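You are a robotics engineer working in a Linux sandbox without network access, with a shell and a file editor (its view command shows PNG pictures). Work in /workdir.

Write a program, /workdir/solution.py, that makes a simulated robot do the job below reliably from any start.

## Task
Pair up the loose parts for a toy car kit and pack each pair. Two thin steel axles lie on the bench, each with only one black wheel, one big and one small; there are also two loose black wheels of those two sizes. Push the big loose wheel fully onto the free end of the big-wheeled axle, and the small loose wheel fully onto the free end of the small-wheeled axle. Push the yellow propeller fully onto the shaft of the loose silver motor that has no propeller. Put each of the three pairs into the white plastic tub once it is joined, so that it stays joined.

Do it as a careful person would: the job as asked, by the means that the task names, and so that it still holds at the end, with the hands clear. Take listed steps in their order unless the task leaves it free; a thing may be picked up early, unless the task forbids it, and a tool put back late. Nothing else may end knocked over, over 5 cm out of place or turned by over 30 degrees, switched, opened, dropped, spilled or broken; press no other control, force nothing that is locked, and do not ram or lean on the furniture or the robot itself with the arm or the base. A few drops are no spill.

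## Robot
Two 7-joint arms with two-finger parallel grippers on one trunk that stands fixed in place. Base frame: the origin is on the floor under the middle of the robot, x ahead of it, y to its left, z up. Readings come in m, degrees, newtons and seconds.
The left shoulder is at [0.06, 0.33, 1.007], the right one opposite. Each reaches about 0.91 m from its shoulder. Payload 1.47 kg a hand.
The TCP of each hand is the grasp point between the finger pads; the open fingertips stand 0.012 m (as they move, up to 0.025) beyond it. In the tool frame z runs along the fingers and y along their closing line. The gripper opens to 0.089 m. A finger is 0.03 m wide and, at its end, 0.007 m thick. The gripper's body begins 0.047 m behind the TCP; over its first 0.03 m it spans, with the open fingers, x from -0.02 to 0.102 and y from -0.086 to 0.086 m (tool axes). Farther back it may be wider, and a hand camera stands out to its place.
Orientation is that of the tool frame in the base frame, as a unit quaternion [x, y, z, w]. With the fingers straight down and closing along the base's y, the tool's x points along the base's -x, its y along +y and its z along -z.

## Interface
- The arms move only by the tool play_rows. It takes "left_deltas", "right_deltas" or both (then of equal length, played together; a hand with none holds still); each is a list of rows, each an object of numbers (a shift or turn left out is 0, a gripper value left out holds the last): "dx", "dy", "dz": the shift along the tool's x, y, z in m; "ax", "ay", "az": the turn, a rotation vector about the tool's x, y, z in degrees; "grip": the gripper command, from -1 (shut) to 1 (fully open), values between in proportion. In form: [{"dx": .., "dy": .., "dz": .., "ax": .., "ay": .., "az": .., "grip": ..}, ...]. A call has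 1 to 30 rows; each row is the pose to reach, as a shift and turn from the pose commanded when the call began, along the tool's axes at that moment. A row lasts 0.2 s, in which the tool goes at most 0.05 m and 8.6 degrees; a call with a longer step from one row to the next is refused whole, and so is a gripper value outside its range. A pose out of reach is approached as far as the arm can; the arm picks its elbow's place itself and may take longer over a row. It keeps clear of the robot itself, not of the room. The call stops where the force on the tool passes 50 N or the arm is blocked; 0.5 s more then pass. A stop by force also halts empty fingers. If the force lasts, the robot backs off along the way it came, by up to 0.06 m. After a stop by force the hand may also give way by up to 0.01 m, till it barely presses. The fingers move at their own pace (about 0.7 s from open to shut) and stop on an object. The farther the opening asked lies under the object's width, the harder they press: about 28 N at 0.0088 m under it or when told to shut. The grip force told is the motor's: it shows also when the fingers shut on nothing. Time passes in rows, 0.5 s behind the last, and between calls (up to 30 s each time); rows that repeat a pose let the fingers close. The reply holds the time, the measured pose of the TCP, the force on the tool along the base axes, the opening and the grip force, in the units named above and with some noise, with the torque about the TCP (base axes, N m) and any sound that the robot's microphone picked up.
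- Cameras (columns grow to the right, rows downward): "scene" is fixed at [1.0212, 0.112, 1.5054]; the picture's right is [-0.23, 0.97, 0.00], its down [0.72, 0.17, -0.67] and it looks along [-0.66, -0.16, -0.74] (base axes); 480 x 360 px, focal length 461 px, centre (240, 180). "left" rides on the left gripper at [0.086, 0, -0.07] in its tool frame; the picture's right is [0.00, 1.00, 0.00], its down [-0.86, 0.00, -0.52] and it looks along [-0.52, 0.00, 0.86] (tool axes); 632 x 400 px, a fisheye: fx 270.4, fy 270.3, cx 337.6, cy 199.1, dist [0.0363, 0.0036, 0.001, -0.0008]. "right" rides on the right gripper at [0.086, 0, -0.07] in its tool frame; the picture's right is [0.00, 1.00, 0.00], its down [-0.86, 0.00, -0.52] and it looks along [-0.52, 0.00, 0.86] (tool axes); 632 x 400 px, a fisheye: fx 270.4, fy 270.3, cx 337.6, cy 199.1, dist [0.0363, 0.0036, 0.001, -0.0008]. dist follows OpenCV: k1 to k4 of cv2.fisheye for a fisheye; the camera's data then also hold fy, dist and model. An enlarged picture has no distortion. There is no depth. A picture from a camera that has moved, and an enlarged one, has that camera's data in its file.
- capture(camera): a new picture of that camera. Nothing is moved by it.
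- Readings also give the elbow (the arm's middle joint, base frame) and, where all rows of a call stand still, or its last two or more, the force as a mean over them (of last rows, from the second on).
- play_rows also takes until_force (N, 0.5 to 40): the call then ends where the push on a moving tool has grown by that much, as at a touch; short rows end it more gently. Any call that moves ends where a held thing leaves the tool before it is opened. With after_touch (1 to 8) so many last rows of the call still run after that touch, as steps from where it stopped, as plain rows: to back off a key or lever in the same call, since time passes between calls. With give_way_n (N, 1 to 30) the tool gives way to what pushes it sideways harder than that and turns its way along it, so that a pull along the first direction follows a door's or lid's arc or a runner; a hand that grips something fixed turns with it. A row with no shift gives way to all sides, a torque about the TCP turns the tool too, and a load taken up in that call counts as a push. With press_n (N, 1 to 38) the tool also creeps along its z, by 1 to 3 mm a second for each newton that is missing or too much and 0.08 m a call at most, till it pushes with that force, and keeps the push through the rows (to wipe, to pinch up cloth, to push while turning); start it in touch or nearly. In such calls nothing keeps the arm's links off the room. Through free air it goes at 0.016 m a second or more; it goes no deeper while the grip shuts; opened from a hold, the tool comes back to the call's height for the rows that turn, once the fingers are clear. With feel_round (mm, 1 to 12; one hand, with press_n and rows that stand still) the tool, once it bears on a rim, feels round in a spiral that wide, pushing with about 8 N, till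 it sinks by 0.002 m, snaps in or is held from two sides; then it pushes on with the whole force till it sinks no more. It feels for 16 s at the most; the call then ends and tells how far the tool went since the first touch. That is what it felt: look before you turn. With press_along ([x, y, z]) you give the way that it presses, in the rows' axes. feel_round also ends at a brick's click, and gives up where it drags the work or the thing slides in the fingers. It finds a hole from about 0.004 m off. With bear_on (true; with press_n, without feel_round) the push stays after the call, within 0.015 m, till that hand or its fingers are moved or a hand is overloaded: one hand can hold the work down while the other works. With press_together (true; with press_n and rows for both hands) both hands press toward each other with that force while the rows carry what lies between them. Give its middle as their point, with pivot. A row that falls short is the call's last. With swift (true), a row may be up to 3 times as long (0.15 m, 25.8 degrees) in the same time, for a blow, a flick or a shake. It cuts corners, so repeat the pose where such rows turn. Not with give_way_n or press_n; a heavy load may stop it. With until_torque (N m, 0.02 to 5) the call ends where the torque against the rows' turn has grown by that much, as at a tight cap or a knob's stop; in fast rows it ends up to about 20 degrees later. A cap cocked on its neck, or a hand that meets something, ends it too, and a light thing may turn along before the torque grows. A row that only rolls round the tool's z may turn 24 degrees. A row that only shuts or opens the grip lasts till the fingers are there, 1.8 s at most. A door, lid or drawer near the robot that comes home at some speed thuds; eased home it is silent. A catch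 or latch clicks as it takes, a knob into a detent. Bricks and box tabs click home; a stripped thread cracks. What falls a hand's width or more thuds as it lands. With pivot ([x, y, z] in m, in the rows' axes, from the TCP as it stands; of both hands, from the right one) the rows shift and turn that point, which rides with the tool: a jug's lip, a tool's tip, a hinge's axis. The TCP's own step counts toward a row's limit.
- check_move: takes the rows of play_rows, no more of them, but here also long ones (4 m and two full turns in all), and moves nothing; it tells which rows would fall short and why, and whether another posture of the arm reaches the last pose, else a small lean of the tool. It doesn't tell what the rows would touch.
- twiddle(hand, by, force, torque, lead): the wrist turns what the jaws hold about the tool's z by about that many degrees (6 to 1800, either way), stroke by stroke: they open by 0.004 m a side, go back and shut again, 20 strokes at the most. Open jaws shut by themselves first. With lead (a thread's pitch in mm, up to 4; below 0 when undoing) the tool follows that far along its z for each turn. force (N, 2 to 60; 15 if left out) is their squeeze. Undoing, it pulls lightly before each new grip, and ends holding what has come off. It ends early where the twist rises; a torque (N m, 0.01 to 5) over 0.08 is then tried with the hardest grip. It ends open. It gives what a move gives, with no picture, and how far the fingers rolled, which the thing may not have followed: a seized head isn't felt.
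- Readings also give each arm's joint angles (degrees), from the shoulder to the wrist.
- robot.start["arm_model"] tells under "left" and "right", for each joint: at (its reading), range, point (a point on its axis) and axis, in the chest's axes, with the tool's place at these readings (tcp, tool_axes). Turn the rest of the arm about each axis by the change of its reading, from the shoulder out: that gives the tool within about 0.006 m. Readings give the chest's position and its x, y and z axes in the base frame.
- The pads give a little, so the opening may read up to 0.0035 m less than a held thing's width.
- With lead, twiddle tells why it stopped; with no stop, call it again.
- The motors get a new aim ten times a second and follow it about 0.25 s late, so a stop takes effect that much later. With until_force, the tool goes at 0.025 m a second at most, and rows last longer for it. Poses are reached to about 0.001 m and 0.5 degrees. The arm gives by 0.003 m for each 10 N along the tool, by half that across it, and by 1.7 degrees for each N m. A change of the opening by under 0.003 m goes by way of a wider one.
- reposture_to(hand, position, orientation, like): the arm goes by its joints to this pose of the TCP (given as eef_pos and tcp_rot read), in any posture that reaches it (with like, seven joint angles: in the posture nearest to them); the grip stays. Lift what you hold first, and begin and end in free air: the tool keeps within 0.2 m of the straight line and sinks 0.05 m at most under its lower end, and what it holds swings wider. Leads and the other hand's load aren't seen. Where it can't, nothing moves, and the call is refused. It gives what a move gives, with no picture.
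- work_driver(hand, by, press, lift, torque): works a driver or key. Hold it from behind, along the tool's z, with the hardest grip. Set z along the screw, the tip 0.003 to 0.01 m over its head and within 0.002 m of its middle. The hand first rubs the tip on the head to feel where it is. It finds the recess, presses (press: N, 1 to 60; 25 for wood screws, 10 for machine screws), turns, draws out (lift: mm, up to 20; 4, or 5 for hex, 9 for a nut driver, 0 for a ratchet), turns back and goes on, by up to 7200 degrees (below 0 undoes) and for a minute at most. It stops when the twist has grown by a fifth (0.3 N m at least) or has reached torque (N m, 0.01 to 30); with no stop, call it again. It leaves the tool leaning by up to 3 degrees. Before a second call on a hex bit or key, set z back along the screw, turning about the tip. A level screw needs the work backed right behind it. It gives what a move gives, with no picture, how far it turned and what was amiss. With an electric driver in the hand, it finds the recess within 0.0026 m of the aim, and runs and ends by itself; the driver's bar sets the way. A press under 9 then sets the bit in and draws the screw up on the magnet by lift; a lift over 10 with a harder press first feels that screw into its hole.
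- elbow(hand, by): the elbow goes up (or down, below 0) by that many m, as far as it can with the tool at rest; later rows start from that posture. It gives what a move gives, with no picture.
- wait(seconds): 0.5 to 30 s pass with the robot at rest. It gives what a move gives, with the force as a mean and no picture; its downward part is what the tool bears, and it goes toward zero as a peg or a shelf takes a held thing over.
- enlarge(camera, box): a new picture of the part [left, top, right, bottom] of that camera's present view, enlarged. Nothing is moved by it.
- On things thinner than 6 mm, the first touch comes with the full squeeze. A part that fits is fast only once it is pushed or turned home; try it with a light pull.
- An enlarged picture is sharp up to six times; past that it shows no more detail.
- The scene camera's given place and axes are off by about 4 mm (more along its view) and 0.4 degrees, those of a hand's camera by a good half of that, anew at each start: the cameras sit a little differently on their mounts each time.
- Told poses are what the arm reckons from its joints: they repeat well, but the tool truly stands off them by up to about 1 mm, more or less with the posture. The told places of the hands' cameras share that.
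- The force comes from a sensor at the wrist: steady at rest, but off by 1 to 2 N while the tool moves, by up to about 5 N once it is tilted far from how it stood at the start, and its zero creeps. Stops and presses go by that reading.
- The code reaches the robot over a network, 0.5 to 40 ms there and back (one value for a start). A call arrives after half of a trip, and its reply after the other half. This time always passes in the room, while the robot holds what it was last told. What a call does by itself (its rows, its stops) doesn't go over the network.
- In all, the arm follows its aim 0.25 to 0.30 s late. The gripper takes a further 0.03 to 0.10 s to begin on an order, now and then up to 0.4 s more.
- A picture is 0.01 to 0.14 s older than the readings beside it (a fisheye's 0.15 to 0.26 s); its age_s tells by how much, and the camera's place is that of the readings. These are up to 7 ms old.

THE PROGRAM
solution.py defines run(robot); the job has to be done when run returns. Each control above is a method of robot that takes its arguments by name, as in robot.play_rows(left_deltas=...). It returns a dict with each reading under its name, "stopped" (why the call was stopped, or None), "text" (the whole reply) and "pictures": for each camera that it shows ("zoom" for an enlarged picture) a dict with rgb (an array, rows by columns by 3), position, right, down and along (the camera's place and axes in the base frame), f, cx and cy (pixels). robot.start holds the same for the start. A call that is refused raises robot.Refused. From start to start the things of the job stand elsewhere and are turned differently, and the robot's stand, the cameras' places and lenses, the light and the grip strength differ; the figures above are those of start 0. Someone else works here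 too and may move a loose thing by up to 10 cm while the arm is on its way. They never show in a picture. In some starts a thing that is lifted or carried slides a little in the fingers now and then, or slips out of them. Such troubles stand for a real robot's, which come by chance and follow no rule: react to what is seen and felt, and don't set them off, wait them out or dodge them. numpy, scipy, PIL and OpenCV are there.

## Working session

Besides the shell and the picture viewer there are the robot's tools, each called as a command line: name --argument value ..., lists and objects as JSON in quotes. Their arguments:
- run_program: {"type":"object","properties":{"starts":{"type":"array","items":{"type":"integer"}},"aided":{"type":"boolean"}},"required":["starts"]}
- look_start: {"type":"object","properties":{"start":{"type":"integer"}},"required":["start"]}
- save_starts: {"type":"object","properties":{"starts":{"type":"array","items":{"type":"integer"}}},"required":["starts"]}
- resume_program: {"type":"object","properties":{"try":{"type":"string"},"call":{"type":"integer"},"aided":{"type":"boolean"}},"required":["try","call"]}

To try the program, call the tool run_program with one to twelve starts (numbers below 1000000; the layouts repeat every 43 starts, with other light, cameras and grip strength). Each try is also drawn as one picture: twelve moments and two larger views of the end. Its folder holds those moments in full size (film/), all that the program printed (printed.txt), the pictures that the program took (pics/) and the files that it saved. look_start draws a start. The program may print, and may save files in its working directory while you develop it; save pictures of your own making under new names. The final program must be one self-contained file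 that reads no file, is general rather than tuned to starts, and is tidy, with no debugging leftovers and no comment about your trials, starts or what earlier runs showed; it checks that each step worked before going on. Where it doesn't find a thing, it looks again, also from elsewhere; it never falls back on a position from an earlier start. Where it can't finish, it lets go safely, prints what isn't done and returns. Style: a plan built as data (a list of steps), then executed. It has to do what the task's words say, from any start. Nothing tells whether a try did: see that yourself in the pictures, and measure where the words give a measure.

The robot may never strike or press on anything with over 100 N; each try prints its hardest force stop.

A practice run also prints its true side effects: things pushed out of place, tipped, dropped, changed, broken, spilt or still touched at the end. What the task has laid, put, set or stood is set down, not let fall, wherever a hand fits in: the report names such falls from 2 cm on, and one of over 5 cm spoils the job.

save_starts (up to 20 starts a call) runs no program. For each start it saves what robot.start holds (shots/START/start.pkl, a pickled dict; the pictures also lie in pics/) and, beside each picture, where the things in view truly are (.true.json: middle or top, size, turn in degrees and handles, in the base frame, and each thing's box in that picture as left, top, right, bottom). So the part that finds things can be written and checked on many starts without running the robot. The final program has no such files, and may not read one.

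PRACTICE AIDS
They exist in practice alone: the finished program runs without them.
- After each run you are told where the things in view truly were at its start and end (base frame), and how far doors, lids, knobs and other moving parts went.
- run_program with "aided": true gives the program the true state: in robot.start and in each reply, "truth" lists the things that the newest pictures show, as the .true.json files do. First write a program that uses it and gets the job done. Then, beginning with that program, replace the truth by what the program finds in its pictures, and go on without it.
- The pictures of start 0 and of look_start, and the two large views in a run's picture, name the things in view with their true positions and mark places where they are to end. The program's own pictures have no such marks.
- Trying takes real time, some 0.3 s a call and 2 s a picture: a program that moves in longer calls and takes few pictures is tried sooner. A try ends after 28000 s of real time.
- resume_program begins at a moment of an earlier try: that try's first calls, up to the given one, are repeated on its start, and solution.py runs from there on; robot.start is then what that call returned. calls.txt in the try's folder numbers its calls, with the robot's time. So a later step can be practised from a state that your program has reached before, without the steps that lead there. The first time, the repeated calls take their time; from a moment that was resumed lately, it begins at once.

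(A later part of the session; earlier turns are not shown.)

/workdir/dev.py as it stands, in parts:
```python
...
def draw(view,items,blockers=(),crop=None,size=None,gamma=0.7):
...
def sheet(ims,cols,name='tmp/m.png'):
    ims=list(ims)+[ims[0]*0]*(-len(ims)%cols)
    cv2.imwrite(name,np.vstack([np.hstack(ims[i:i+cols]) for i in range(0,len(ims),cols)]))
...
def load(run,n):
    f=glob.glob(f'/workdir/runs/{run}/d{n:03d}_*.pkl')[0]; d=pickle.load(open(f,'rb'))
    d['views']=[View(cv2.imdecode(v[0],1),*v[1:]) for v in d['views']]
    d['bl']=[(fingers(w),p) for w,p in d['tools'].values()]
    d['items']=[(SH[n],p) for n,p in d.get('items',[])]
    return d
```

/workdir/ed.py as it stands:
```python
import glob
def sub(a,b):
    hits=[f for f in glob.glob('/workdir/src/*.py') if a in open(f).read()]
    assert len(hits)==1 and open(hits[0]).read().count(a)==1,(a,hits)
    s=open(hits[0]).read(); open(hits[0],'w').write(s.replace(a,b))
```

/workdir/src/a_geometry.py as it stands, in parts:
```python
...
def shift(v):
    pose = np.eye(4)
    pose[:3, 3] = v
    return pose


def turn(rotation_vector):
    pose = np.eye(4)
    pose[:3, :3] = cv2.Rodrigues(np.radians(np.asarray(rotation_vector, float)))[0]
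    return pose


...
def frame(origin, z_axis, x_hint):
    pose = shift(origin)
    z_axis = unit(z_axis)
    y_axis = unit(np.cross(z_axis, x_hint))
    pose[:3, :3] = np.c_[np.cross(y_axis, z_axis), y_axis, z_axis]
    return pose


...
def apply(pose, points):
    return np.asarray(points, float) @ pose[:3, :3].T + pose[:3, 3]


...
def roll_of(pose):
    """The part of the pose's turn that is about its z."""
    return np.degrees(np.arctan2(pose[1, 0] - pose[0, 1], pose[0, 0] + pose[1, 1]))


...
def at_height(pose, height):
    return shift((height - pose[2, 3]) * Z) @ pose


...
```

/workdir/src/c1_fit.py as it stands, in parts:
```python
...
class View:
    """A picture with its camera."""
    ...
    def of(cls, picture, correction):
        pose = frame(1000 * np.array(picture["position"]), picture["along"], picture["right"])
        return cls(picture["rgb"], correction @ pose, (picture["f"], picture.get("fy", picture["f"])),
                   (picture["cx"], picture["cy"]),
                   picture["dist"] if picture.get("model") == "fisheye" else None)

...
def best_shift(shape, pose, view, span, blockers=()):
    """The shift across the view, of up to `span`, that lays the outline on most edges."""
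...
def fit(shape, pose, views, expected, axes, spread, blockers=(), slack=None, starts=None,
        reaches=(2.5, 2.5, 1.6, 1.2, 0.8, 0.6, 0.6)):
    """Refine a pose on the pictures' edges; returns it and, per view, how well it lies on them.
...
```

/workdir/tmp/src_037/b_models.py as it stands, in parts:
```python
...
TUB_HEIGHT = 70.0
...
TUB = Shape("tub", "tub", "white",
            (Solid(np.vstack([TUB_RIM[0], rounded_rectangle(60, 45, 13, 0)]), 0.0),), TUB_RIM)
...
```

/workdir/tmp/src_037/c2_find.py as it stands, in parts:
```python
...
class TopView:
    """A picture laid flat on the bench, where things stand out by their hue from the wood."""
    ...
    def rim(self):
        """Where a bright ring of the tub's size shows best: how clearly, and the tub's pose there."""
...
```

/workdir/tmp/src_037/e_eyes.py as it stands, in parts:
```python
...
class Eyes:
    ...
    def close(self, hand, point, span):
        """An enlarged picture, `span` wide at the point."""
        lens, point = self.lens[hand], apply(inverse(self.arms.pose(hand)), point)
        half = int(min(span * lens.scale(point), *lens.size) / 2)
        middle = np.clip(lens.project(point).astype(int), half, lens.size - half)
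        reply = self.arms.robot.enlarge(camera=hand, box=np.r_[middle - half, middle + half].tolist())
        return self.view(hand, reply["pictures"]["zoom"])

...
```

run_program --starts '[38736,106548,174360,242172,309984,377796,445608,513383,581198,649012,716835,784651]'

```text
start 38736: the program ran to its end; ended at 365 s after 242 calls; force stops 0; side effects: none; picture: runs/043_start38736/film.png
truly, at the start (base frame, m): big wheel set middle [0.598, 0.1, 0.798], turned -90.0 degrees; tub for flat batteries middle [0.663, -0.249, 0.815], turned 79.0 degrees; small wheel set middle [0.647, -0.1, 0.794], turned -90.0 degrees; can motor middle [0.637, 0.22, 0.794], turned -90.0 degrees; big pull-off wheel middle [0.54, -0.02, 0.785], turned -90.0 degrees; small pull-off wheel middle [0.54, 0.2, 0.785], turned -90.0 degrees
truly, at the end (base frame, m): big wheel set middle [0.642, -0.241, 0.8], turned -5.0 degrees; tub for flat batteries middle [0.662, -0.249, 0.815], turned 79.0 degrees; small wheel set middle [0.687, -0.247, 0.796], turned -11.0 degrees; can motor middle [0.657, -0.245, 0.807], turned -106.0 degrees; yellow propeller middle [0.637, -0.234, 0.821], turned -83.0 degrees; big pull-off wheel middle [0.645, -0.206, 0.8], turned -5.0 degrees; small pull-off wheel middle [0.694, -0.213, 0.796], turned -11.0 degrees; kitchen scale tare button middle [0.779, -0.29, 0.799], slid to -0.0 (shut 0.0, open 0.002); battery clip middle [0.803, 0.399, 0.806], turned -139.0 degrees
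truly, parts that move: front car wheels turns from 0 (shut) to 360 (open) degrees: -0.1 at the start, -0.1 to -0.1 on the way, -0.1 at the end; pink car propeller turns from 0 (shut) to 360 (open) degrees: -0 at the start, -0 to -0 on the way, -0 at the end; rear car wheels turns from 0 (shut) to 360 (open) degrees: -0.1 at the start, -0.1 to -0.1 on the way, -0.1 at the end; red switch rocker turns from -12 (shut) to 12 (open) degrees: -12 at the start, -12 to -12 on the way, -12 at the end; battery test key slides from 0 (shut) to 3 (open) mm: -0 at the start, -0 to -0 on the way, -0 at the end; tester needle turns from 0 (shut) to 80 (open) degrees: 0 at the start, 0 to 0 on the way, 0 at the end; kitchen scale tare button slides from 0 (shut) to 2 (open) mm: -0 at the start, -0 to -0 on the way, -0 at the end; wired switch rocker turns from -12 (shut) to 12 (open) degrees: -12 at the start, -12 to -12 on the way, -12 at the end
All three pairs are joined and lie in the tub.

start 106548: the program ran to its end; ended at 409 s after 276 calls; force stops 0; side effects: none; picture: runs/043_start106548/film.png
truly, at the start (base frame, m): big wheel set middle [0.598, 0.15, 0.798], turned -90.0 degrees; tub for flat batteries middle [0.598, -0.219, 0.815], turned 75.0 degrees; small wheel set middle [0.647, -0.05, 0.794], turned -90.0 degrees; can motor middle [0.637, 0.27, 0.794], turned -90.0 degrees; small pull-off wheel middle [0.54, 0.25, 0.785], turned -90.0 degrees; big pull-off wheel middle [0.54, 0.03, 0.785], turned -90.0 degrees
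truly, at the end (base frame, m): big wheel set middle [0.584, -0.213, 0.8], turned -14.0 degrees; tub for flat batteries middle [0.598, -0.219, 0.815], turned 75.0 degrees; small wheel set middle [0.617, -0.217, 0.796], turned -14.0 degrees; can motor middle [0.604, -0.212, 0.812], turned 65.0 degrees; yellow propeller middle [0.581, -0.198, 0.811], turned -106.0 degrees; big pull-off wheel middle [0.593, -0.179, 0.8], turned -15.0 degrees; small pull-off wheel middle [0.625, -0.183, 0.796], turned -14.0 degrees
truly, parts that move: red switch rocker turns from -12 (shut) to 12 (open) degrees: -12 at the start, -12 to -12 on the way, -12 at the end; front car wheels turns from 0 (shut) to 360 (open) degrees: -0.1 at the start, -0.1 to -0.1 on the way, -0.1 at the end; rear car wheels turns from 0 (shut) to 360 (open) degrees: -0.1 at the start, -0.1 to -0.1 on the way, -0.1 at the end; pink car propeller turns from 0 (shut) to 360 (open) degrees: -0 at the start, -0 to -0 on the way, -0 at the end; tester needle turns from 0 (shut) to 80 (open) degrees: 0 at the start, 0 to 0 on the way, 0 at the end; battery test key slides from 0 (shut) to 3 (open) mm: -0 at the start, -0 to -0 on the way, -0 at the end; kitchen scale tare button slides from 0 (shut) to 2 (open) mm: -0 at the start, -0 to -0 on the way, -0 at the end; wired switch rocker turns from -12 (shut) to 12 (open) degrees: -12 at the start, -12 to -12 on the way, -12 at the end
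join and pack the motor with propeller: stopped in row 8 (left hand): the held thing left the tool; the commanded pose is now the measured one
All three pairs are joined and lie in the tub.

start 174360: the program ran to its end; ended at 430 s after 284 calls; force stops 0; side effects: none; picture: runs/043_start174360/film.png
truly, at the start (base frame, m): big wheel set middle [0.598, 0.1, 0.798], turned -90.0 degrees; tub for flat batteries middle [0.576, -0.218, 0.815], turned 142.0 degrees; small wheel set middle [0.647, -0.1, 0.794], turned -90.0 degrees; can motor middle [0.637, 0.22, 0.794], turned -90.0 degrees; big pull-off wheel middle [0.54, -0.02, 0.785], turned -90.0 degrees; small pull-off wheel middle [0.54, 0.2, 0.785], turned -90.0 degrees; yellow propeller middle [0.682, 0.005, 0.785], turned -90.0 degrees
truly, at the end (base frame, m): big wheel set middle [0.587, -0.196, 0.8], turned 52.0 degrees; tub for flat batteries middle [0.576, -0.218, 0.815], turned 142.0 degrees; small wheel set middle [0.568, -0.235, 0.796], turned -139.0 degrees; can motor middle [0.571, -0.216, 0.808], turned -38.0 degrees; yellow propeller middle [0.552, -0.234, 0.813], turned -30.0 degrees; small pull-off wheel middle [0.591, -0.261, 0.796], turned -139.0 degrees; big pull-off wheel middle [0.56, -0.174, 0.8], turned 52.0 degrees; kitchen scale tare button middle [0.779, -0.29, 0.799], slid to -0.0 (shut 0.0, open 0.002); battery clip middle [0.803, 0.399, 0.806], turned -139.0 degrees
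truly, parts that move: front car wheels turns from 0 (shut) to 360 (open) degrees: -0.1 at the start, -0.1 to -0.1 on the way, -0.1 at the end; pink car propeller turns from 0 (shut) to 360 (open) degrees: -0 at the start, -0 to -0 on the way, -0 at the end; rear car wheels turns from 0 (shut) to 360 (open) degrees: -0.1 at the start, -0.1 to -0.1 on the way, -0.1 at the end; battery test key slides from 0 (shut) to 3 (open) mm: -0 at the start, -0 to -0 on the way, -0 at the end; tester needle turns from 0 (shut) to 80 (open) degrees: 0 at the start, 0 to 0 on the way, 0 at the end; red switch rocker turns from -12 (shut) to 12 (open) degrees: -12 at the start, -12 to -12 on the way, -12 at the end; kitchen scale tare button slides from 0 (shut) to 2 (open) mm: -0 at the start, -0 to -0 on the way, -0 at the end; wired switch rocker turns from -12 (shut) to 12 (open) degrees: -12 at the start, -12 to -12 on the way, -12 at the end
join and pack the motor with propeller: stopped in row 2 (left hand): the held thing left the tool; the commanded pose is now the measured one
All three pairs are joined and lie in the tub.

start 242172: the program ran to its end; ended at 413 s after 272 calls; force stops 0; side effects: none; picture: runs/043_start242172/film.png
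truly, at the start (base frame, m): big wheel set middle [0.648, 0.1, 0.798], turned -90.0 degrees; tub for flat batteries middle [0.647, -0.285, 0.815], turned -56.0 degrees; small wheel set middle [0.697, -0.1, 0.794], turned -90.0 degrees; can motor middle [0.687, 0.22, 0.794], turned -90.0 degrees; small pull-off wheel middle [0.59, 0.2, 0.785], turned -90.0 degrees; big pull-off wheel middle [0.59, -0.02, 0.785], turned -90.0 degrees
truly, at the end (base frame, m): big wheel set middle [0.663, -0.271, 0.8], turned 35.0 degrees; tub for flat batteries middle [0.646, -0.288, 0.815], turned -55.0 degrees; small wheel set middle [0.624, -0.299, 0.796], turned 37.0 degrees; can motor middle [0.638, -0.288, 0.804], turned 100.0 degrees; yellow propeller middle [0.614, -0.295, 0.814], turned -41.0 degrees; small pull-off wheel middle [0.603, -0.271, 0.796], turned 37.0 degrees; big pull-off wheel middle [0.643, -0.243, 0.8], turned 35.0 degrees
truly, parts that move: front car wheels turns from 0 (shut) to 360 (open) degrees: -0.1 at the start, -0.1 to -0.1 on the way, -0.1 at the end; rear car wheels turns from 0 (shut) to 360 (open) degrees: -0.1 at the start, -0.1 to -0.1 on the way, -0.1 at the end; pink car propeller turns from 0 (shut) to 360 (open) degrees: -0 at the start, -0 to -0 on the way, -0 at the end; battery test key slides from 0 (shut) to 3 (open) mm: -0 at the start, -0 to -0 on the way, -0 at the end; red switch rocker turns from -12 (shut) to 12 (open) degrees: -12 at the start, -12 to -12 on the way, -12 at the end; kitchen scale tare button slides from 0 (shut) to 2 (open) mm: -0 at the start, -0 to -0 on the way, -0 at the end; wired switch rocker turns from -12 (shut) to 12 (open) degrees: -12 at the start, -12 to -12 on the way, -12 at the end
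join and pack the motor with propeller: the motor is no longer where it was
All three pairs are joined and lie in the tub.

start 309984: the program ran to its end; ended at 402 s after 251 calls; force stops 0; side effects: none; picture: runs/043_start309984/film.png
truly, at the start (base frame, m): big wheel set middle [0.598, 0.15, 0.798], turned -90.0 degrees; tub for flat batteries middle [0.598, -0.221, 0.815], turned 33.0 degrees; small wheel set middle [0.648, -0.05, 0.794], turned -90.0 degrees; can motor middle [0.637, 0.27, 0.794], turned -90.0 degrees; big pull-off wheel middle [0.54, 0.03, 0.785], turned -90.0 degrees; small pull-off wheel middle [0.54, 0.25, 0.785], turned -90.0 degrees
truly, at the end (base frame, m): big wheel set middle [0.593, -0.203, 0.8], turned -57.0 degrees; tub for flat batteries middle [0.598, -0.221, 0.815], turned 33.0 degrees; small wheel set middle [0.596, -0.236, 0.796], turned 94.0 degrees; can motor middle [0.602, -0.21, 0.815], turned 35.0 degrees; small pull-off wheel middle [0.561, -0.238, 0.796], turned 94.0 degrees; yellow propeller middle [0.613, -0.234, 0.815], turned 38.0 degrees; big pull-off wheel middle [0.622, -0.184, 0.8], turned -57.0 degrees
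truly, parts that move: red switch rocker turns from -12 (shut) to 12 (open) degrees: -12 at the start, -12 to -12 on the way, -12 at the end; front car wheels turns from 0 (shut) to 360 (open) degrees: -0.1 at the start, -0.1 to -0.1 on the way, -0.1 at the end; rear car wheels turns from 0 (shut) to 360 (open) degrees: -0.1 at the start, -0.1 to -0.1 on the way, -0.1 at the end; pink car propeller turns from 0 (shut) to 360 (open) degrees: -0 at the start, -0 to -0 on the way, -0 at the end; battery test key slides from 0 (shut) to 3 (open) mm: -0 at the start, -0 to -0 on the way, -0 at the end; tester needle turns from 0 (shut) to 80 (open) degrees: 0 at the start, 0 to 0 on the way, 0 at the end; kitchen scale tare button slides from 0 (shut) to 2 (open) mm: -0 at the start, -0 to -0 on the way, -0 at the end; wired switch rocker turns from -12 (shut) to 12 (open) degrees: -12 at the start, -12 to -12 on the way, -12 at the end
All three pairs are joined and lie in the tub.

start 377796: the program ran to its end; ended at 531 s after 347 calls; force stops 0; side effects: none; picture: runs/043_start377796/film.png
truly, at the start (base frame, m): big wheel set middle [0.648, 0.15, 0.798], turned -90.0 degrees; tub for flat batteries middle [0.568, -0.14, 0.815], turned -138.0 degrees; small wheel set middle [0.697, -0.05, 0.794], turned -90.0 degrees; can motor middle [0.687, 0.27, 0.794], turned -90.0 degrees; small pull-off wheel middle [0.59, 0.25, 0.785], turned -90.0 degrees; big pull-off wheel middle [0.59, 0.03, 0.785], turned -90.0 degrees
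truly, at the end (base frame, m): big wheel set middle [0.546, -0.114, 0.8], turned -50.0 degrees; tub for flat batteries middle [0.557, -0.129, 0.815], turned -140.0 degrees; small wheel set middle [0.573, -0.133, 0.796], turned -50.0 degrees; can motor middle [0.556, -0.121, 0.811], turned -145.0 degrees; yellow propeller middle [0.537, -0.103, 0.817], turned 23.0 degrees; big pull-off wheel middle [0.572, -0.092, 0.8], turned 130.0 degrees; small pull-off wheel middle [0.6, -0.111, 0.796], turned -50.0 degrees
truly, parts that move: front car wheels turns from 0 (shut) to 360 (open) degrees: -0.1 at the start, -0.1 to -0.1 on the way, -0.1 at the end; rear car wheels turns from 0 (shut) to 360 (open) degrees: -0.1 at the start, -0.1 to -0.1 on the way, -0.1 at the end; pink car propeller turns from 0 (shut) to 360 (open) degrees: -0 at the start, -0 to -0 on the way, -0 at the end; battery test key slides from 0 (shut) to 3 (open) mm: -0 at the start, -0 to -0 on the way, -0 at the end; red switch rocker turns from -12 (shut) to 12 (open) degrees: -12 at the start, -12 to -12 on the way, -12 at the end; kitchen scale tare button slides from 0 (shut) to 2 (open) mm: -0 at the start, -0 to -0 on the way, -0 at the end; wired switch rocker turns from -12 (shut) to 12 (open) degrees: -12 at the start, -12 to -12 on the way, -12 at the end
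join and pack the motor with propeller: stopped in row 15 (left hand): the held thing left the tool; the commanded pose is now the measured one
join and pack the motor with propeller: the hand met something on the way into the tub
All three pairs are joined and lie in the tub.

start 445608: the program ran to its end; ended at 387 s after 250 calls; force stops 0; side effects: none; picture: runs/043_start445608/film.png
truly, at the start (base frame, m): big wheel set middle [0.598, 0.1, 0.798], turned -90.0 degrees; tub for flat batteries middle [0.535, -0.171, 0.815], turned -74.0 degrees; small wheel set middle [0.647, -0.1, 0.794], turned -90.0 degrees; can motor middle [0.637, 0.22, 0.794], turned -90.0 degrees; small pull-off wheel middle [0.54, 0.2, 0.785], turned -90.0 degrees; big pull-off wheel middle [0.54, -0.02, 0.785], turned -90.0 degrees; yellow propeller middle [0.682, 0.005, 0.785], turned -90.0 degrees
truly, at the end (base frame, m): big wheel set middle [0.526, -0.167, 0.8], turned 17.0 degrees; tub for flat batteries middle [0.524, -0.175, 0.815], turned -73.0 degrees; small wheel set middle [0.496, -0.179, 0.797], turned 17.0 degrees; can motor middle [0.538, -0.165, 0.808], turned -80.0 degrees; yellow propeller middle [0.52, -0.165, 0.827], turned -50.0 degrees; small pull-off wheel middle [0.486, -0.146, 0.797], turned 16.0 degrees; big pull-off wheel middle [0.516, -0.134, 0.8], turned 17.0 degrees; kitchen scale tare button middle [0.779, -0.29, 0.799], slid to -0.0 (shut 0.0, open 0.002); battery clip middle [0.803, 0.399, 0.806], turned -139.0 degrees
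truly, parts that move: red switch rocker turns from -12 (shut) to 12 (open) degrees: -12 at the start, -12 to -12 on the way, -12 at the end; front car wheels turns from 0 (shut) to 360 (open) degrees: -0.1 at the start, -0.1 to -0.1 on the way, -0.1 at the end; pink car propeller turns from 0 (shut) to 360 (open) degrees: -0 at the start, -0 to -0 on the way, -0 at the end; rear car wheels turns from 0 (shut) to 360 (open) degrees: -0.1 at the start, -0.1 to -0.1 on the way, -0.1 at the end; battery test key slides from 0 (shut) to 3 (open) mm: -0 at the start, -0 to -0 on the way, -0 at the end; tester needle turns from 0 (shut) to 80 (open) degrees: 0 at the start, 0 to 0 on the way, 0 at the end; kitchen scale tare button slides from 0 (shut) to 2 (open) mm: -0 at the start, -0 to -0 on the way, -0 at the end; wired switch rocker turns from -12 (shut) to 12 (open) degrees: -12 at the start, -12 to -12 on the way, -12 at the end
All three pairs are joined and lie in the tub.

start 513383: the program ran to its end; ended at 374 s after 239 calls; force stops 0; side effects: none; picture: runs/043_start513383/film.png
truly, at the start (base frame, m): big wheel set middle [0.548, 0.1, 0.798], turned -90.0 degrees; tub for flat batteries middle [0.605, -0.296, 0.815], turned 111.0 degrees; small wheel set middle [0.598, -0.1, 0.794], turned -90.0 degrees; can motor middle [0.587, 0.22, 0.794], turned -90.0 degrees; big pull-off wheel middle [0.49, -0.02, 0.785], turned -90.0 degrees; small pull-off wheel middle [0.49, 0.2, 0.785], turned -90.0 degrees; yellow propeller middle [0.632, 0.005, 0.785], turned -90.0 degrees
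truly, at the end (base frame, m): big wheel set middle [0.624, -0.29, 0.8], turned 25.0 degrees; tub for flat batteries middle [0.605, -0.3, 0.815], turned 112.0 degrees; small wheel set middle [0.577, -0.302, 0.796], turned 24.0 degrees; can motor middle [0.596, -0.299, 0.804], turned -82.0 degrees; yellow propeller middle [0.572, -0.299, 0.814], turned -67.0 degrees; small pull-off wheel middle [0.563, -0.27, 0.796], turned -156.0 degrees; big pull-off wheel middle [0.609, -0.259, 0.8], turned 25.0 degrees; kitchen scale tare button middle [0.729, -0.29, 0.799], slid to -0.0 (shut 0.0, open 0.002); battery clip middle [0.753, 0.399, 0.806], turned -139.0 degrees; front car wheels middle [0.754, 0.387, 0.794], turned to -0.1 degrees (shut 0.0, open 360.0); fan car middle [0.774, 0.367, 0.82], turned -139.0 degrees; rear car wheels middle [0.784, 0.361, 0.798], turned to -0.1 degrees (shut 0.0, open 360.0); pink car propeller middle [0.81, 0.341, 0.831], turned to -0.0 degrees (shut 0.0, open 360.0)
truly, parts that move: battery test key slides from 0 (shut) to 3 (open) mm: -0 at the start, -0 to -0 on the way, -0 at the end; pink car propeller turns from 0 (shut) to 360 (open) degrees: -0 at the start, -0 to -0 on the way, -0 at the end; front car wheels turns from 0 (shut) to 360 (open) degrees: -0.1 at the start, -0.1 to -0.1 on the way, -0.1 at the end; rear car wheels turns from 0 (shut) to 360 (open) degrees: -0.1 at the start, -0.1 to -0.1 on the way, -0.1 at the end; red switch rocker turns from -12 (shut) to 12 (open) degrees: -12 at the start, -12 to -12 on the way, -12 at the end; tester needle turns from 0 (shut) to 80 (open) degrees: 0 at the start, 0 to 0 on the way, 0 at the end; kitchen scale tare button slides from 0 (shut) to 2 (open) mm: -0 at the start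, -0 to -0 on the way, -0 at the end; wired switch rocker turns from -12 (shut) to 12 (open) degrees: -12 at the start, -12 to -12 on the way, -12 at the end
All three pairs are joined and lie in the tub.

start 581198: the program ran to its end; ended at 358 s after 232 calls; force stops 0; side effects: none; picture: runs/043_start581198/film.png
truly, at the start (base frame, m): big wheel set middle [0.548, 0.05, 0.798], turned -90.0 degrees; tub for flat batteries middle [0.611, -0.305, 0.815], turned 99.0 degrees; small wheel set middle [0.597, -0.15, 0.794], turned -90.0 degrees; can motor middle [0.587, 0.17, 0.794], turned -90.0 degrees; big pull-off wheel middle [0.49, -0.07, 0.785], turned -90.0 degrees; small pull-off wheel middle [0.49, 0.15, 0.785], turned -90.0 degrees; yellow propeller middle [0.632, -0.045, 0.785], turned -90.0 degrees
truly, at the end (base frame, m): big wheel set middle [0.634, -0.296, 0.8], turned 8.0 degrees; tub for flat batteries middle [0.61, -0.305, 0.815], turned 99.0 degrees; small wheel set middle [0.583, -0.302, 0.796], turned 12.0 degrees; can motor middle [0.602, -0.3, 0.804], turned -88.0 degrees; yellow propeller middle [0.578, -0.295, 0.813], turned -70.0 degrees; small pull-off wheel middle [0.576, -0.268, 0.796], turned -168.0 degrees; big pull-off wheel middle [0.629, -0.262, 0.8], turned 8.0 degrees; kitchen scale tare button middle [0.729, -0.34, 0.799], slid to -0.0 (shut 0.0, open 0.002); battery clip middle [0.753, 0.349, 0.806], turned -139.0 degrees; front car wheels middle [0.754, 0.337, 0.794], turned to -0.1 degrees (shut 0.0, open 360.0); fan car middle [0.774, 0.317, 0.82], turned -139.0 degrees; rear car wheels middle [0.784, 0.31, 0.798], turned to -0.1 degrees (shut 0.0, open 360.0)
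truly, parts that move: red switch rocker turns from -12 (shut) to 12 (open) degrees: -12 at the start, -12 to -12 on the way, -12 at the end; pink car propeller turns from 0 (shut) to 360 (open) degrees: -0 at the start, -0 to -0 on the way, -0 at the end; front car wheels turns from 0 (shut) to 360 (open) degrees: -0.1 at the start, -0.1 to -0.1 on the way, -0.1 at the end; rear car wheels turns from 0 (shut) to 360 (open) degrees: -0.1 at the start, -0.1 to -0.1 on the way, -0.1 at the end; battery test key slides from 0 (shut) to 3 (open) mm: -0 at the start, -0 to -0 on the way, -0 at the end; tester needle turns from 0 (shut) to 80 (open) degrees: 0 at the start, 0 to 0 on the way, 0 at the end; kitchen scale tare button slides from 0 (shut) to 2 (open) mm: -0 at the start, -0 to -0 on the way, -0 at the end; wired switch rocker turns from -12 (shut) to 12 (open) degrees: -12 at the start, -12 to -12 on the way, -12 at the end
All three pairs are joined and lie in the tub.

start 649012: the program ran to its end; ended at 392 s after 247 calls; force stops 0; side effects: none; picture: runs/043_start649012/film.png
truly, at the start (base frame, m): big wheel set middle [0.548, 0.1, 0.798], turned -90.0 degrees; tub for flat batteries middle [0.471, -0.186, 0.815], turned 6.0 degrees; small wheel set middle [0.598, -0.1, 0.794], turned -90.0 degrees; can motor middle [0.587, 0.22, 0.794], turned -90.0 degrees; small pull-off wheel middle [0.49, 0.2, 0.785], turned -90.0 degrees; big pull-off wheel middle [0.49, -0.02, 0.785], turned -90.0 degrees; yellow propeller middle [0.632, 0.005, 0.785], turned -90.0 degrees; kitchen scale tare button middle [0.729, -0.29, 0.799], slid to -0.0 (shut 0.0, open 0.002)
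truly, at the end (base frame, m): big wheel set middle [0.463, -0.163, 0.8], turned 97.0 degrees; tub for flat batteries middle [0.471, -0.187, 0.815], turned 6.0 degrees; small wheel set middle [0.463, -0.207, 0.796], turned 99.0 degrees; can motor middle [0.465, -0.19, 0.807], turned -4.0 degrees; yellow propeller middle [0.459, -0.215, 0.813], turned 5.0 degrees; small pull-off wheel middle [0.429, -0.213, 0.796], turned 99.0 degrees; big pull-off wheel middle [0.428, -0.167, 0.8], turned 97.0 degrees; kitchen scale tare button middle [0.729, -0.29, 0.799], slid to -0.0 (shut 0.0, open 0.002); front car wheels middle [0.754, 0.387, 0.794], turned to -0.1 degrees (shut 0.0, open 360.0); fan car middle [0.774, 0.367, 0.82], turned -139.0 degrees; rear car wheels middle [0.784, 0.361, 0.798], turned to -0.1 degrees (shut 0.0, open 360.0); pink car propeller middle [0.81, 0.341, 0.831], turned to -0.0 degrees (shut 0.0, open 360.0)
truly, parts that move: kitchen scale tare button slides from 0 (shut) to 2 (open) mm: -0 at the start, -0 to -0 on the way, -0 at the end; red switch rocker turns from -12 (shut) to 12 (open) degrees: -12 at the start, -12 to -12 on the way, -12 at the end; battery test key slides from 0 (shut) to 3 (open) mm: -0 at the start, -0 to -0 on the way, -0 at the end; pink car propeller turns from 0 (shut) to 360 (open) degrees: -0 at the start, -0 to -0 on the way, -0 at the end; front car wheels turns from 0 (shut) to 360 (open) degrees: -0.1 at the start, -0.1 to -0.1 on the way, -0.1 at the end; rear car wheels turns from 0 (shut) to 360 (open) degrees: -0.1 at the start, -0.1 to -0.1 on the way, -0.1 at the end; tester needle turns from 0 (shut) to 80 (open) degrees: 0 at the start, 0 to 0 on the way, 0 at the end; wired switch rocker turns from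 -12 (shut) to 12 (open) degrees: -12 at the start, -12 to -12 on the way, -12 at the end
All three pairs are joined and lie in the tub.

start 716835: the program ran to its end; ended at 423 s after 280 calls; force stops 0; side effects: none; picture: runs/043_start716835/film.png
truly, at the start (base frame, m): big wheel set middle [0.598, 0.1, 0.798], turned -90.0 degrees; tub for flat batteries middle [0.567, -0.215, 0.815], turned 20.0 degrees; small wheel set middle [0.647, -0.1, 0.794], turned -90.0 degrees; can motor middle [0.637, 0.22, 0.794], turned -90.0 degrees; big pull-off wheel middle [0.54, -0.02, 0.785], turned -90.0 degrees; small pull-off wheel middle [0.54, 0.2, 0.785], turned -90.0 degrees
truly, at the end (base frame, m): big wheel set middle [0.563, -0.195, 0.8], turned -68.0 degrees; tub for flat batteries middle [0.567, -0.215, 0.815], turned 20.0 degrees; small wheel set middle [0.565, -0.215, 0.796], turned 114.0 degrees; can motor middle [0.578, -0.218, 0.809], turned 30.0 degrees; small pull-off wheel middle [0.533, -0.229, 0.796], turned 114.0 degrees; yellow propeller middle [0.585, -0.243, 0.804], turned 22.0 degrees; big pull-off wheel middle [0.595, -0.183, 0.8], turned -68.0 degrees; kitchen scale tare button middle [0.779, -0.29, 0.799], slid to -0.0 (shut 0.0, open 0.002); battery clip middle [0.803, 0.399, 0.806], turned -139.0 degrees
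truly, parts that move: front car wheels turns from 0 (shut) to 360 (open) degrees: -0.1 at the start, -0.1 to -0.1 on the way, -0.1 at the end; rear car wheels turns from 0 (shut) to 360 (open) degrees: -0.1 at the start, -0.1 to -0.1 on the way, -0.1 at the end; pink car propeller turns from 0 (shut) to 360 (open) degrees: -0 at the start, -0 to -0 on the way, -0 at the end; battery test key slides from 0 (shut) to 3 (open) mm: -0 at the start, -0 to -0 on the way, -0 at the end; red switch rocker turns from -12 (shut) to 12 (open) degrees: -12 at the start, -12 to -12 on the way, -12 at the end; tester needle turns from 0 (shut) to 80 (open) degrees: 0 at the start, 0 to 0 on the way, 0 at the end; kitchen scale tare button slides from 0 (shut) to 2 (open) mm: -0 at the start, -0 to -0 on the way, -0 at the end; wired switch rocker turns from -12 (shut) to 12 (open) degrees: -12 at the start, -12 to -12 on the way, -12 at the end
join and pack the motor with propeller: stopped in row 16 (left hand): the held thing left the tool; the commanded pose is now the measured one
All three pairs are joined and lie in the tub.

start 784651: the program ran to its end; ended at 623 s after 435 calls; force stops 0; side effects: none; picture: runs/043_start784651/film.png
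truly, at the start (base frame, m): big wheel set middle [0.548, 0.1, 0.798], turned -90.0 degrees; tub for flat batteries middle [0.481, -0.245, 0.815], turned -155.0 degrees; small wheel set middle [0.598, -0.1, 0.794], turned -90.0 degrees; can motor middle [0.587, 0.22, 0.794], turned -90.0 degrees; small pull-off wheel middle [0.49, 0.2, 0.785], turned -90.0 degrees; big pull-off wheel middle [0.49, -0.02, 0.785], turned -90.0 degrees
truly, at the end (base frame, m): big wheel set middle [0.467, -0.23, 0.8], turned -73.0 degrees; tub for flat batteries middle [0.48, -0.247, 0.815], turned -155.0 degrees; small wheel set middle [0.463, -0.251, 0.796], turned 106.0 degrees; can motor middle [0.466, -0.263, 0.809], turned 7.0 degrees; yellow propeller middle [0.466, -0.289, 0.804], turned 6.0 degrees; small pull-off wheel middle [0.43, -0.261, 0.796], turned 106.0 degrees; big pull-off wheel middle [0.5, -0.22, 0.8], turned -73.0 degrees; kitchen scale tare button middle [0.729, -0.29, 0.799], slid to -0.0 (shut 0.0, open 0.002); battery clip middle [0.753, 0.399, 0.806], turned -139.0 degrees; front car wheels middle [0.754, 0.387, 0.794], turned to -0.1 degrees (shut 0.0, open 360.0); fan car middle [0.774, 0.367, 0.82], turned -139.0 degrees; rear car wheels middle [0.784, 0.361, 0.798], turned to -0.1 degrees (shut 0.0, open 360.0); pink car propeller middle [0.81, 0.341, 0.831], turned to -0.0 degrees (shut 0.0, open 360.0)
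truly, parts that move: red switch rocker turns from -12 (shut) to 12 (open) degrees: -12 at the start, -12 to -12 on the way, -12 at the end; front car wheels turns from 0 (shut) to 360 (open) degrees: -0.1 at the start, -0.1 to -0.1 on the way, -0.1 at the end; rear car wheels turns from 0 (shut) to 360 (open) degrees: -0.1 at the start, -0.1 to -0.1 on the way, -0.1 at the end; pink car propeller turns from 0 (shut) to 360 (open) degrees: -0 at the start, -0 to -0 on the way, -0 at the end; battery test key slides from 0 (shut) to 3 (open) mm: -0 at the start, -0 to -0 on the way, -0 at the end; tester needle turns from 0 (shut) to 80 (open) degrees: 0 at the start, 0 to 0 on the way, 0 at the end; kitchen scale tare button slides from 0 (shut) to 2 (open) mm: -0 at the start, -0 to -0 on the way, -0 at the end; wired switch rocker turns from -12 (shut) to 12 (open) degrees: -12 at the start, -12 to -12 on the way, -12 at the end
join and pack the motor with propeller: the motor is no longer where it was
join and pack the motor with propeller: stopped in row 9 (left hand): the held thing left the tool; the commanded pose is now the measured one
join and pack the motor with propeller: stopped in row 9 (left hand): the held thing left the tool; the commanded pose is now the measured one
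join and pack the motor with propeller: stopped in row 12 (right hand): the held thing left the tool; the commanded pose is now the measured one
join and pack the motor with propeller: stopped in row 4 (left hand): the held thing left the tool; the commanded pose is now the measured one
All three pairs are joined and lie in the tub.
```

```bash
cd /workdir && cat > tmp/v4.py <<'EOF'
import numpy as np
D={38736:((662,-249,79),(642,-241,800),(645,-206,800),(687,-247,796),(694,-213,796),(657,-245,807),(637,-234,821)),
106548:((598,-219,75),(584,-213,800),(593,-179,800),(617,-217,796),(625,-183,796),(604,-212,812),(581,-198,811)),
174360:((576,-218,142),(587,-196,800),(560,-174,800),(568,-235,796),(591,-261,796),(571,-216,808),(552,-234,813)),
242172:((646,-288,-55),(663,-271,800),(643,-243,800),(624,-299,796),(603,-271,796),(638,-288,804),(614,-295,814)),
309984:((598,-221,33),(593,-203,800),(622,-184,800),(596,-236,796),(561,-238,796),(602,-210,815),(613,-234,815)),
377796:((557,-129,-140),(546,-114,800),(572,-92,800),(573,-133,796),(600,-111,796),(556,-121,811),(537,-103,817)),
445608:((524,-175,-73),(526,-167,800),(516,-134,800),(496,-179,797),(486,-146,797),(538,-165,808),(520,-165,827)),
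513383:((605,-300,112),(624,-290,800),(609,-259,800),(577,-302,796),(563,-270,796),(596,-299,804),(572,-299,814)),
581198:((610,-305,99),(634,-296,800),(629,-262,800),(583,-302,796),(576,-268,796),(602,-300,804),(578,-295,813)),
649012:((471,-187,6),(463,-163,800),(428,-167,800),(463,-207,796),(429,-213,796),(465,-190,807),(459,-215,813)),
716835:((567,-215,20),(563,-195,800),(595,-183,800),(565,-215,796),(533,-229,796),(578,-218,809),(585,-243,804)),
784651:((480,-247,-155),(467,-230,800),(500,-220,800),(463,-251,796),(430,-261,796),(466,-263,809),(466,-289,804))}
for k,(t,*p) in D.items():
    p=np.array(p,float); a=np.radians(t[2]); R=np.array([[np.cos(a),np.sin(a)],[-np.sin(a),np.cos(a)]])
    l=np.nanmax(np.abs((p[:,:2]-t[:2])@R.T),0)
    print(k,np.linalg.norm(p[::2]-p[1::2],axis=1).round(1),l.round(),np.nanmax(p[:,2]))
EOF
python - < tmp/v4.py; cat > tmp/t.py <<'EOF'
import cv2,glob,numpy as np,json
a=sorted(glob.glob('runs/043_start377796/pics/*_zoom.png'))
def near_tub(f):
    j=json.load(open(f[:-3]+'json')); return abs(j['position'][2]-0.988)<0.012 and j['position'][1]<-0.03
a=[f for f in a if near_tub(f)][-10:]
b=sorted(glob.glob('runs/043_start445608/pics/*_zoom.png'))[-5:]
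ims=[]
for f in a+b:
    im=cv2.resize(cv2.imread(f),(300,300)); im=((im/255.)**.7*255).astype('u1'); cv2.putText(im,f.split('/')[1][9:]+' '+f.split('/')[-1][:3],(5,20),0,0.6,(0,255,0),2); ims.append(im)
ims+=[ims[0]*0]*(-len(ims)%5)
cv2.imwrite('tmp/m.png',np.vstack([np.hstack(ims[i:i+5]) for i in range(0,len(ims),5)]))
EOF
python - < tmp/t.py
```

```text
38736 [35.1 34.7 26.8] [41. 27.] 821.0
106548 [35.2 34.9 26.9] [42. 22.] 812.0
174360 [34.8 34.7 26.6] [40. 27.] 813.0
242172 [34.4 35.  26.9] [39. 30.] 814.0
309984 [34.7 35.1 26.4] [40. 19.] 815.0
377796 [34.1 34.8 26.9] [45. 33.] 817.0
445608 [34.5 34.5 26.2] [42. 28.] 827.0
513383 [34.4 34.9 26. ] [44. 30.] 814.0
581198 [34.4 34.7 26.1] [42. 30.] 813.0
649012 [35.2 34.5 26.4] [44. 27.] 813.0
716835 [34.2 34.9 26.4] [37. 32.] 809.0
784651 [34.5 34.5 26.5] [51. 32.] 809.0
```

View /workdir/tmp/m.png

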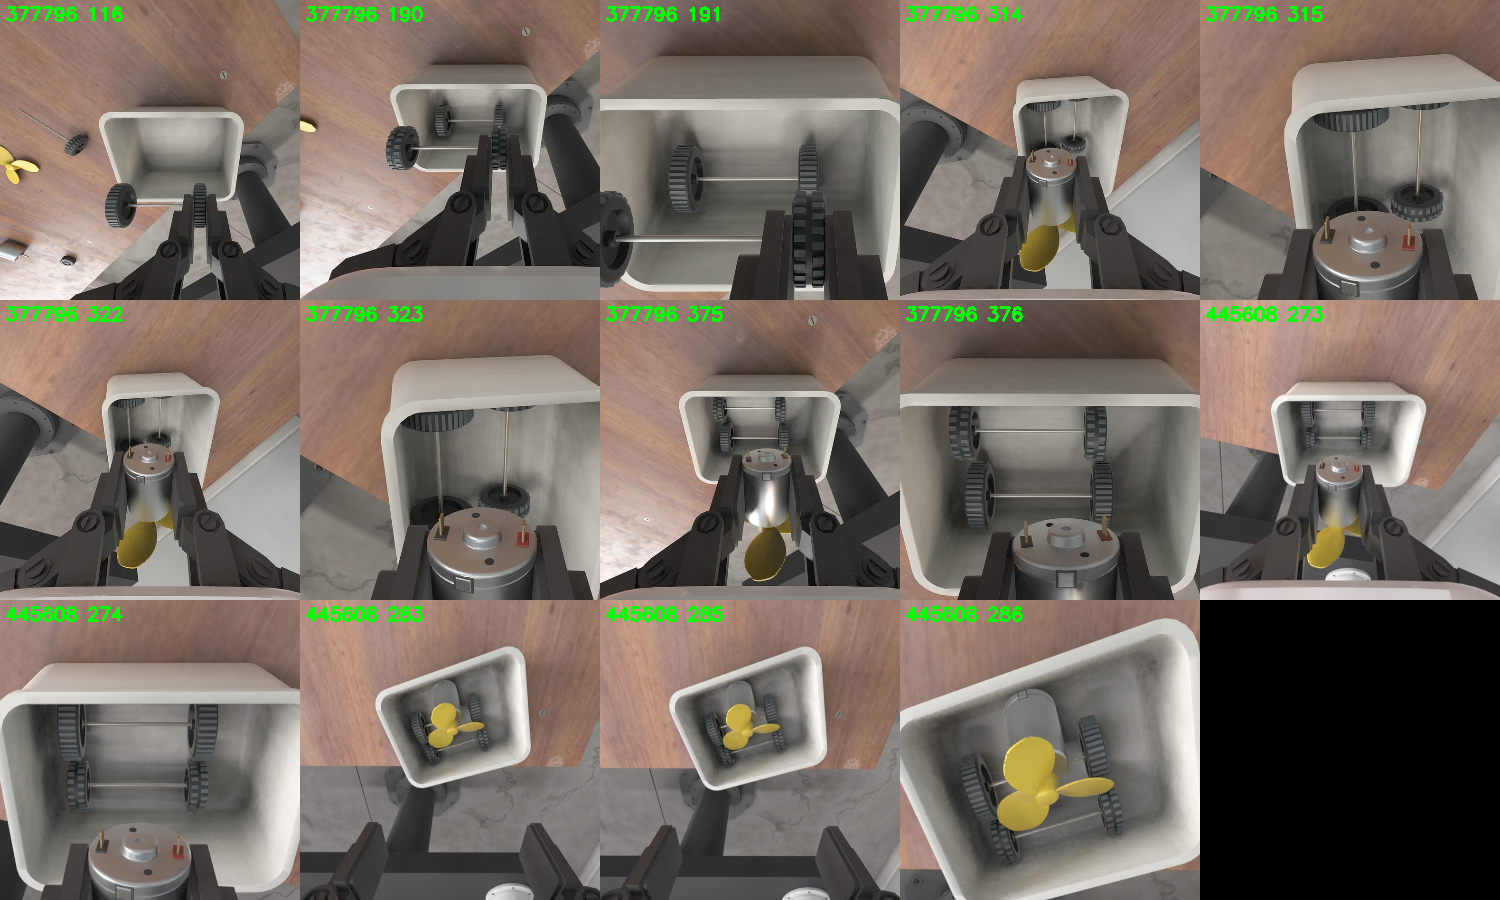

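```bash
cd /workdir && ls runs/043_start377796/pics/*.png | xargs -n1 basename | awk -F_ '$1>200' | tr '\n' ' '; cat > tmp/t.py <<'EOF'
exec(open('dev.py').read())
import json
def pic(run,n):
    f=glob.glob(f'runs/{run}/pics/{n:03d}_*.json'); f=[x for x in f if 'scene' not in x][0]
    j=json.load(open(f)); j['rgb']=cv2.imread(f[:-5]+'.png')[...,::-1]
    return View.of(j,np.eye(4))
print()
run='043_start377796'
fs=sorted(glob.glob(f'runs/{run}/pics/*.png')); ims=[]
for i,f in enumerate(fs):
    n=int(f.split('/')[-1][:3])
    if n>200 and ('left' in f or 'right' in f):
        v=pic(run,n); c,g=TopView(v,780,[]).rim(); print(f.split('/')[-1],round(c,3),g[:3,3],round(roll_of(g)))
EOF
python - < tmp/t.py
```

```text
201_zoom.png 202_zoom.png 208_zoom.png 211_zoom.png 228_zoom.png 231_zoom.png 249_left.png 250_zoom.png 251_zoom.png 252_zoom.png 258_right.png 263_zoom.png 266_zoom.png 277_zoom.png 280_zoom.png 291_zoom.png 292_zoom.png 305_zoom.png 314_zoom.png 315_zoom.png 322_zoom.png 323_zoom.png 330_zoom.png 331_zoom.png 351_left.png 352_zoom.png 353_zoom.png 358_right.png 363_zoom.png 366_zoom.png 375_zoom.png 376_zoom.png 387_zoom.png 388_zoom.png 
249_left.png 0.053 [ 568.  -117.5  780. ] 132
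258_right.png 0.112 [ 566.5 -138.5  780. ] 40
351_left.png 0.059 [ 557.5 -131.   780. ] 40
358_right.png 0.113 [ 554.5 -128.   780. ] 40
```

```bash
cd /workdir && cat >> dev.py <<'EOF'
import json
def pic(run,n):
    f=[x for x in glob.glob(f'/workdir/runs/{run}/pics/{n:03d}_*.json') if 'scene' not in x][0]
    j=json.load(open(f)); j['rgb']=cv2.imread(f[:-5]+'.png')[...,::-1]
    return View.of(j,np.eye(4))
EOF
cat > tmp/t.py <<'EOF'
exec(open('dev.py').read())
run='043_start377796'; ims=[]
for n in (249,250,314,322):
    v=pic(run,n); out=[]
    for x,y,a in ((568,-117.5,132),(566,-138,42)):
        g=shift((x,y,780))@turn(a*Z)
        s=shift(best_shift(TUB,g,v,6))@g
        p,s=fit(TUB,s,[v],g,np.eye(4),(5,5,.3,.1,.1,5)); print(n,p[:3,3],round(roll_of(p),1),s); out.append(p)
    ims.append(draw(v,[(TUB,out[0])],size=380))
sheet(ims,4)
EOF
python - < tmp/t.py; grep -h ' tub d' runs/03[26]_*/log.txt | grep -o '\[[0-9.]*\]$' | tr -d '[]' | sort -n | awk '{a[NR]=$1} END{print NR, a[1],a[2],a[3],a[5],a[10],a[20],a[int(NR/2)]}'
```

```text
249 [ 568.05 -119.53  780.02] 131.7 [0.41]
249 [ 570.1  -143.69  780.2 ] 41.0 [0.67]
250 [ 571.78 -122.96  780.28] 132.2 [0.37]
250 [ 568.85 -141.21  781.56] 41.9 [0.75]
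314 [ 570.6  -118.87  778.54] 131.9 [0.44]
314 [ 569.02 -138.41  779.76] 41.9 [0.64]
322 [ 565.74 -113.06  779.94] 132.1 [0.43]
322 [ 564.59 -134.27  779.79] 41.6 [0.59]
170 0.23 0.24 0.24 0.24 0.31 0.62 0.79
```

View /workdir/tmp/m.png

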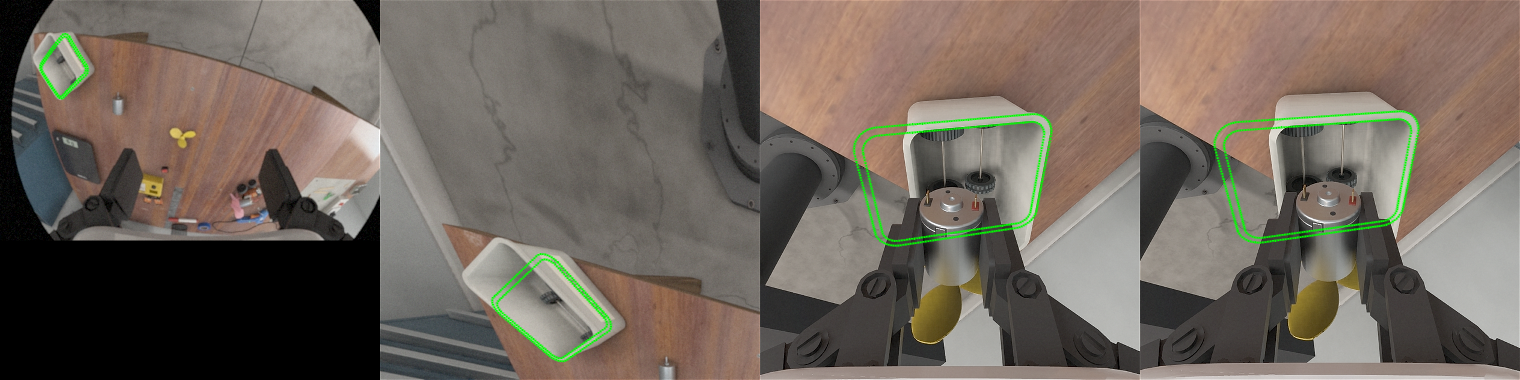

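```bash
cd /workdir && cat > tmp/e.py <<'EOF'
from ed import sub
sub('''        """Fit the tub near the guess; returns whether it is there."""
        view = self.eyes.close(hand, apply(guess, TUB_HEIGHT * Z), 200)
        blockers = [*self.eyes.blockers(), *blockers]
        start = shift(best_shift(TUB, guess, view, 6, blockers)) @ guess
        pose, support = fit(TUB, start, [view], at_height(guess, self.height), np.eye(4),
                            (5, 5, 0.3, 0.1, 0.1, 5), blockers)
        self.debug = view, pose, support
        if support[0] > 0.42:
            self.tub_heading = pose[:3, 0] if pose[:3, 0] @ self.tub_heading > 0 else -pose[:3, 0]
            self.places[TUB] = frame(pose[:3, 3], Z, self.tub_heading)
        return support[0] > 0.42
''','''        """Fit the tub near the guess; returns whether it is there."""
        view = self.eyes.close(hand, apply(guess, TUB_HEIGHT * Z), 200)
        pose, support = fit_tub(view, at_height(guess, self.height), [*self.eyes.blockers(), *blockers])
        self.debug = view, pose, support
        if support[0] < 0.48:
            return False
        self.tub_heading = pose[:3, 0] if pose[:3, 0] @ self.tub_heading > 0 else -pose[:3, 0]
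        self.places[TUB] = frame(pose[:3, 3], Z, self.tub_heading)
        return True
''')
sub('''class TopView:
''','''def fit_tub(view, guess, blockers):
    """Fit the tub's rim as guessed, or else crosswise with a corner in common, which looks half right."""
    fits = []
    crosswise = [guess @ shift((x, y, 0)) @ turn(90 * Z) for x in (15, -15) for y in (15, -15)]
    for expected in (guess, *crosswise):
        start = shift(best_shift(TUB, expected, view, 6, blockers)) @ expected
        fits.append(fit(TUB, start, [view], expected, np.eye(4), (5, 5, 0.3, 0.1, 0.1, 5), blockers))
        if fits[-1][1][0] > 0.68:
            break
    return max(fits, key=lambda result: result[1][0])


class TopView:
''')
EOF
python - < tmp/e.py; cat > tmp/t.py <<'EOF'
exec(open('dev.py').read())
for n in (250,314,322):
    p,s=fit_tub(pic('043_start377796',n),shift((568,-117.5,780))@turn(132*Z),[]); print(n,p[:3,3],round(roll_of(p)%180,1),s)
import re,random
random.seed(1); T=[];W=[];bad=[]
for f in sorted(glob.glob('runs/03[26]_*/log.txt')):
    for m in re.finditer(r' tub d(\d+) (\w+) .*\[([\d.]+)\]$',open(f).read(),re.M):
        d=load(f.split('/')[1],int(m[1])); g=at_height(d['items'][0][1],780); v=d['views'][0]
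        p,s=fit_tub(v,g,d['bl'])
        if m[2]=='False': W.append(round(s[0],2)); continue
        T.append(float(m[3]))
        w=g@shift((random.choice((15,-15)),random.choice((15,-15)),0))@turn(90*Z)
        q,s2=fit_tub(v,w,d['bl'])
        for r in (p,q):
            if np.linalg.norm(r[:2,3]-g[:2,3])>2.5 or abs(r[:3,0]@g[:3,0])<0.998: bad.append((f,m[1],r[:2,3]-g[:2,3],s,s2))
print(len(T),sorted(T)[:8]); print('false',[float(w) for w in sorted(W)]); print('bad',bad)
EOF
python - < tmp/t.py; tail -16 runs/043_start445608/calls.txt | awk '{printf "%s:%s:%s ", $1,$2,substr($4,1,4)}'
```

```text
250 [ 568.82 -141.19  781.57] 41.9 [0.75]
314 [ 569.03 -138.38  779.77] 41.9 [0.64]
322 [ 564.63 -134.27  779.78] 41.6 [0.58]
160 [0.58, 0.59, 0.6, 0.6, 0.6, 0.6, 0.6, 0.61]
false [0.25, 0.26, 0.28, 0.28, 0.28, 0.29, 0.29, 0.3, 0.32, 0.35]
bad []
235:366.4:enla 236:366.4:enla 237:367.8:play 238:368.7:play 239:372.4:play 240:375.8:play 241:376.7:play 242:379.2:play 243:380.3:repo 244:381.6:play 245:381.6:enla 246:381.7:capt 247:382.5:enla 248:382.6:enla 249:386.5:repo 250:387.3:play 
```

```bash
cd /workdir && cat > solution.py <<'EOF'
def run(robot):
    def tell(tag,s):
        r=robot.capture(camera='right')
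        print(tag,s['right_eef_pos'],s['right_width'],s['right_force'],[(t['name'][:9],t['centre'],t['tilt']) for t in r.get('truth',[]) if any(k in t['name'] for k in ('tub','can motor','wheel set'))])
    print(robot.start['stopped'],robot.start['right_tcp_rot'])
    tell('at +16',robot.start)
    for k in range(3):
        s=robot.play_rows(right_deltas=[{'dz':0.0012*i} for i in range(1,6)],until_force=2.5); tell('down',s)
        if s['stopped']: break
    s=robot.play_rows(right_deltas=[{'grip':(s['right_width']*1000+4)/44.5-1}]); tell('open',s)
    for k in range(3):
        s=robot.play_rows(right_deltas=[{'dz':-0.008*i} for i in range(1,3)]); tell('up',s)
EOF
```

```text
(no output)
```

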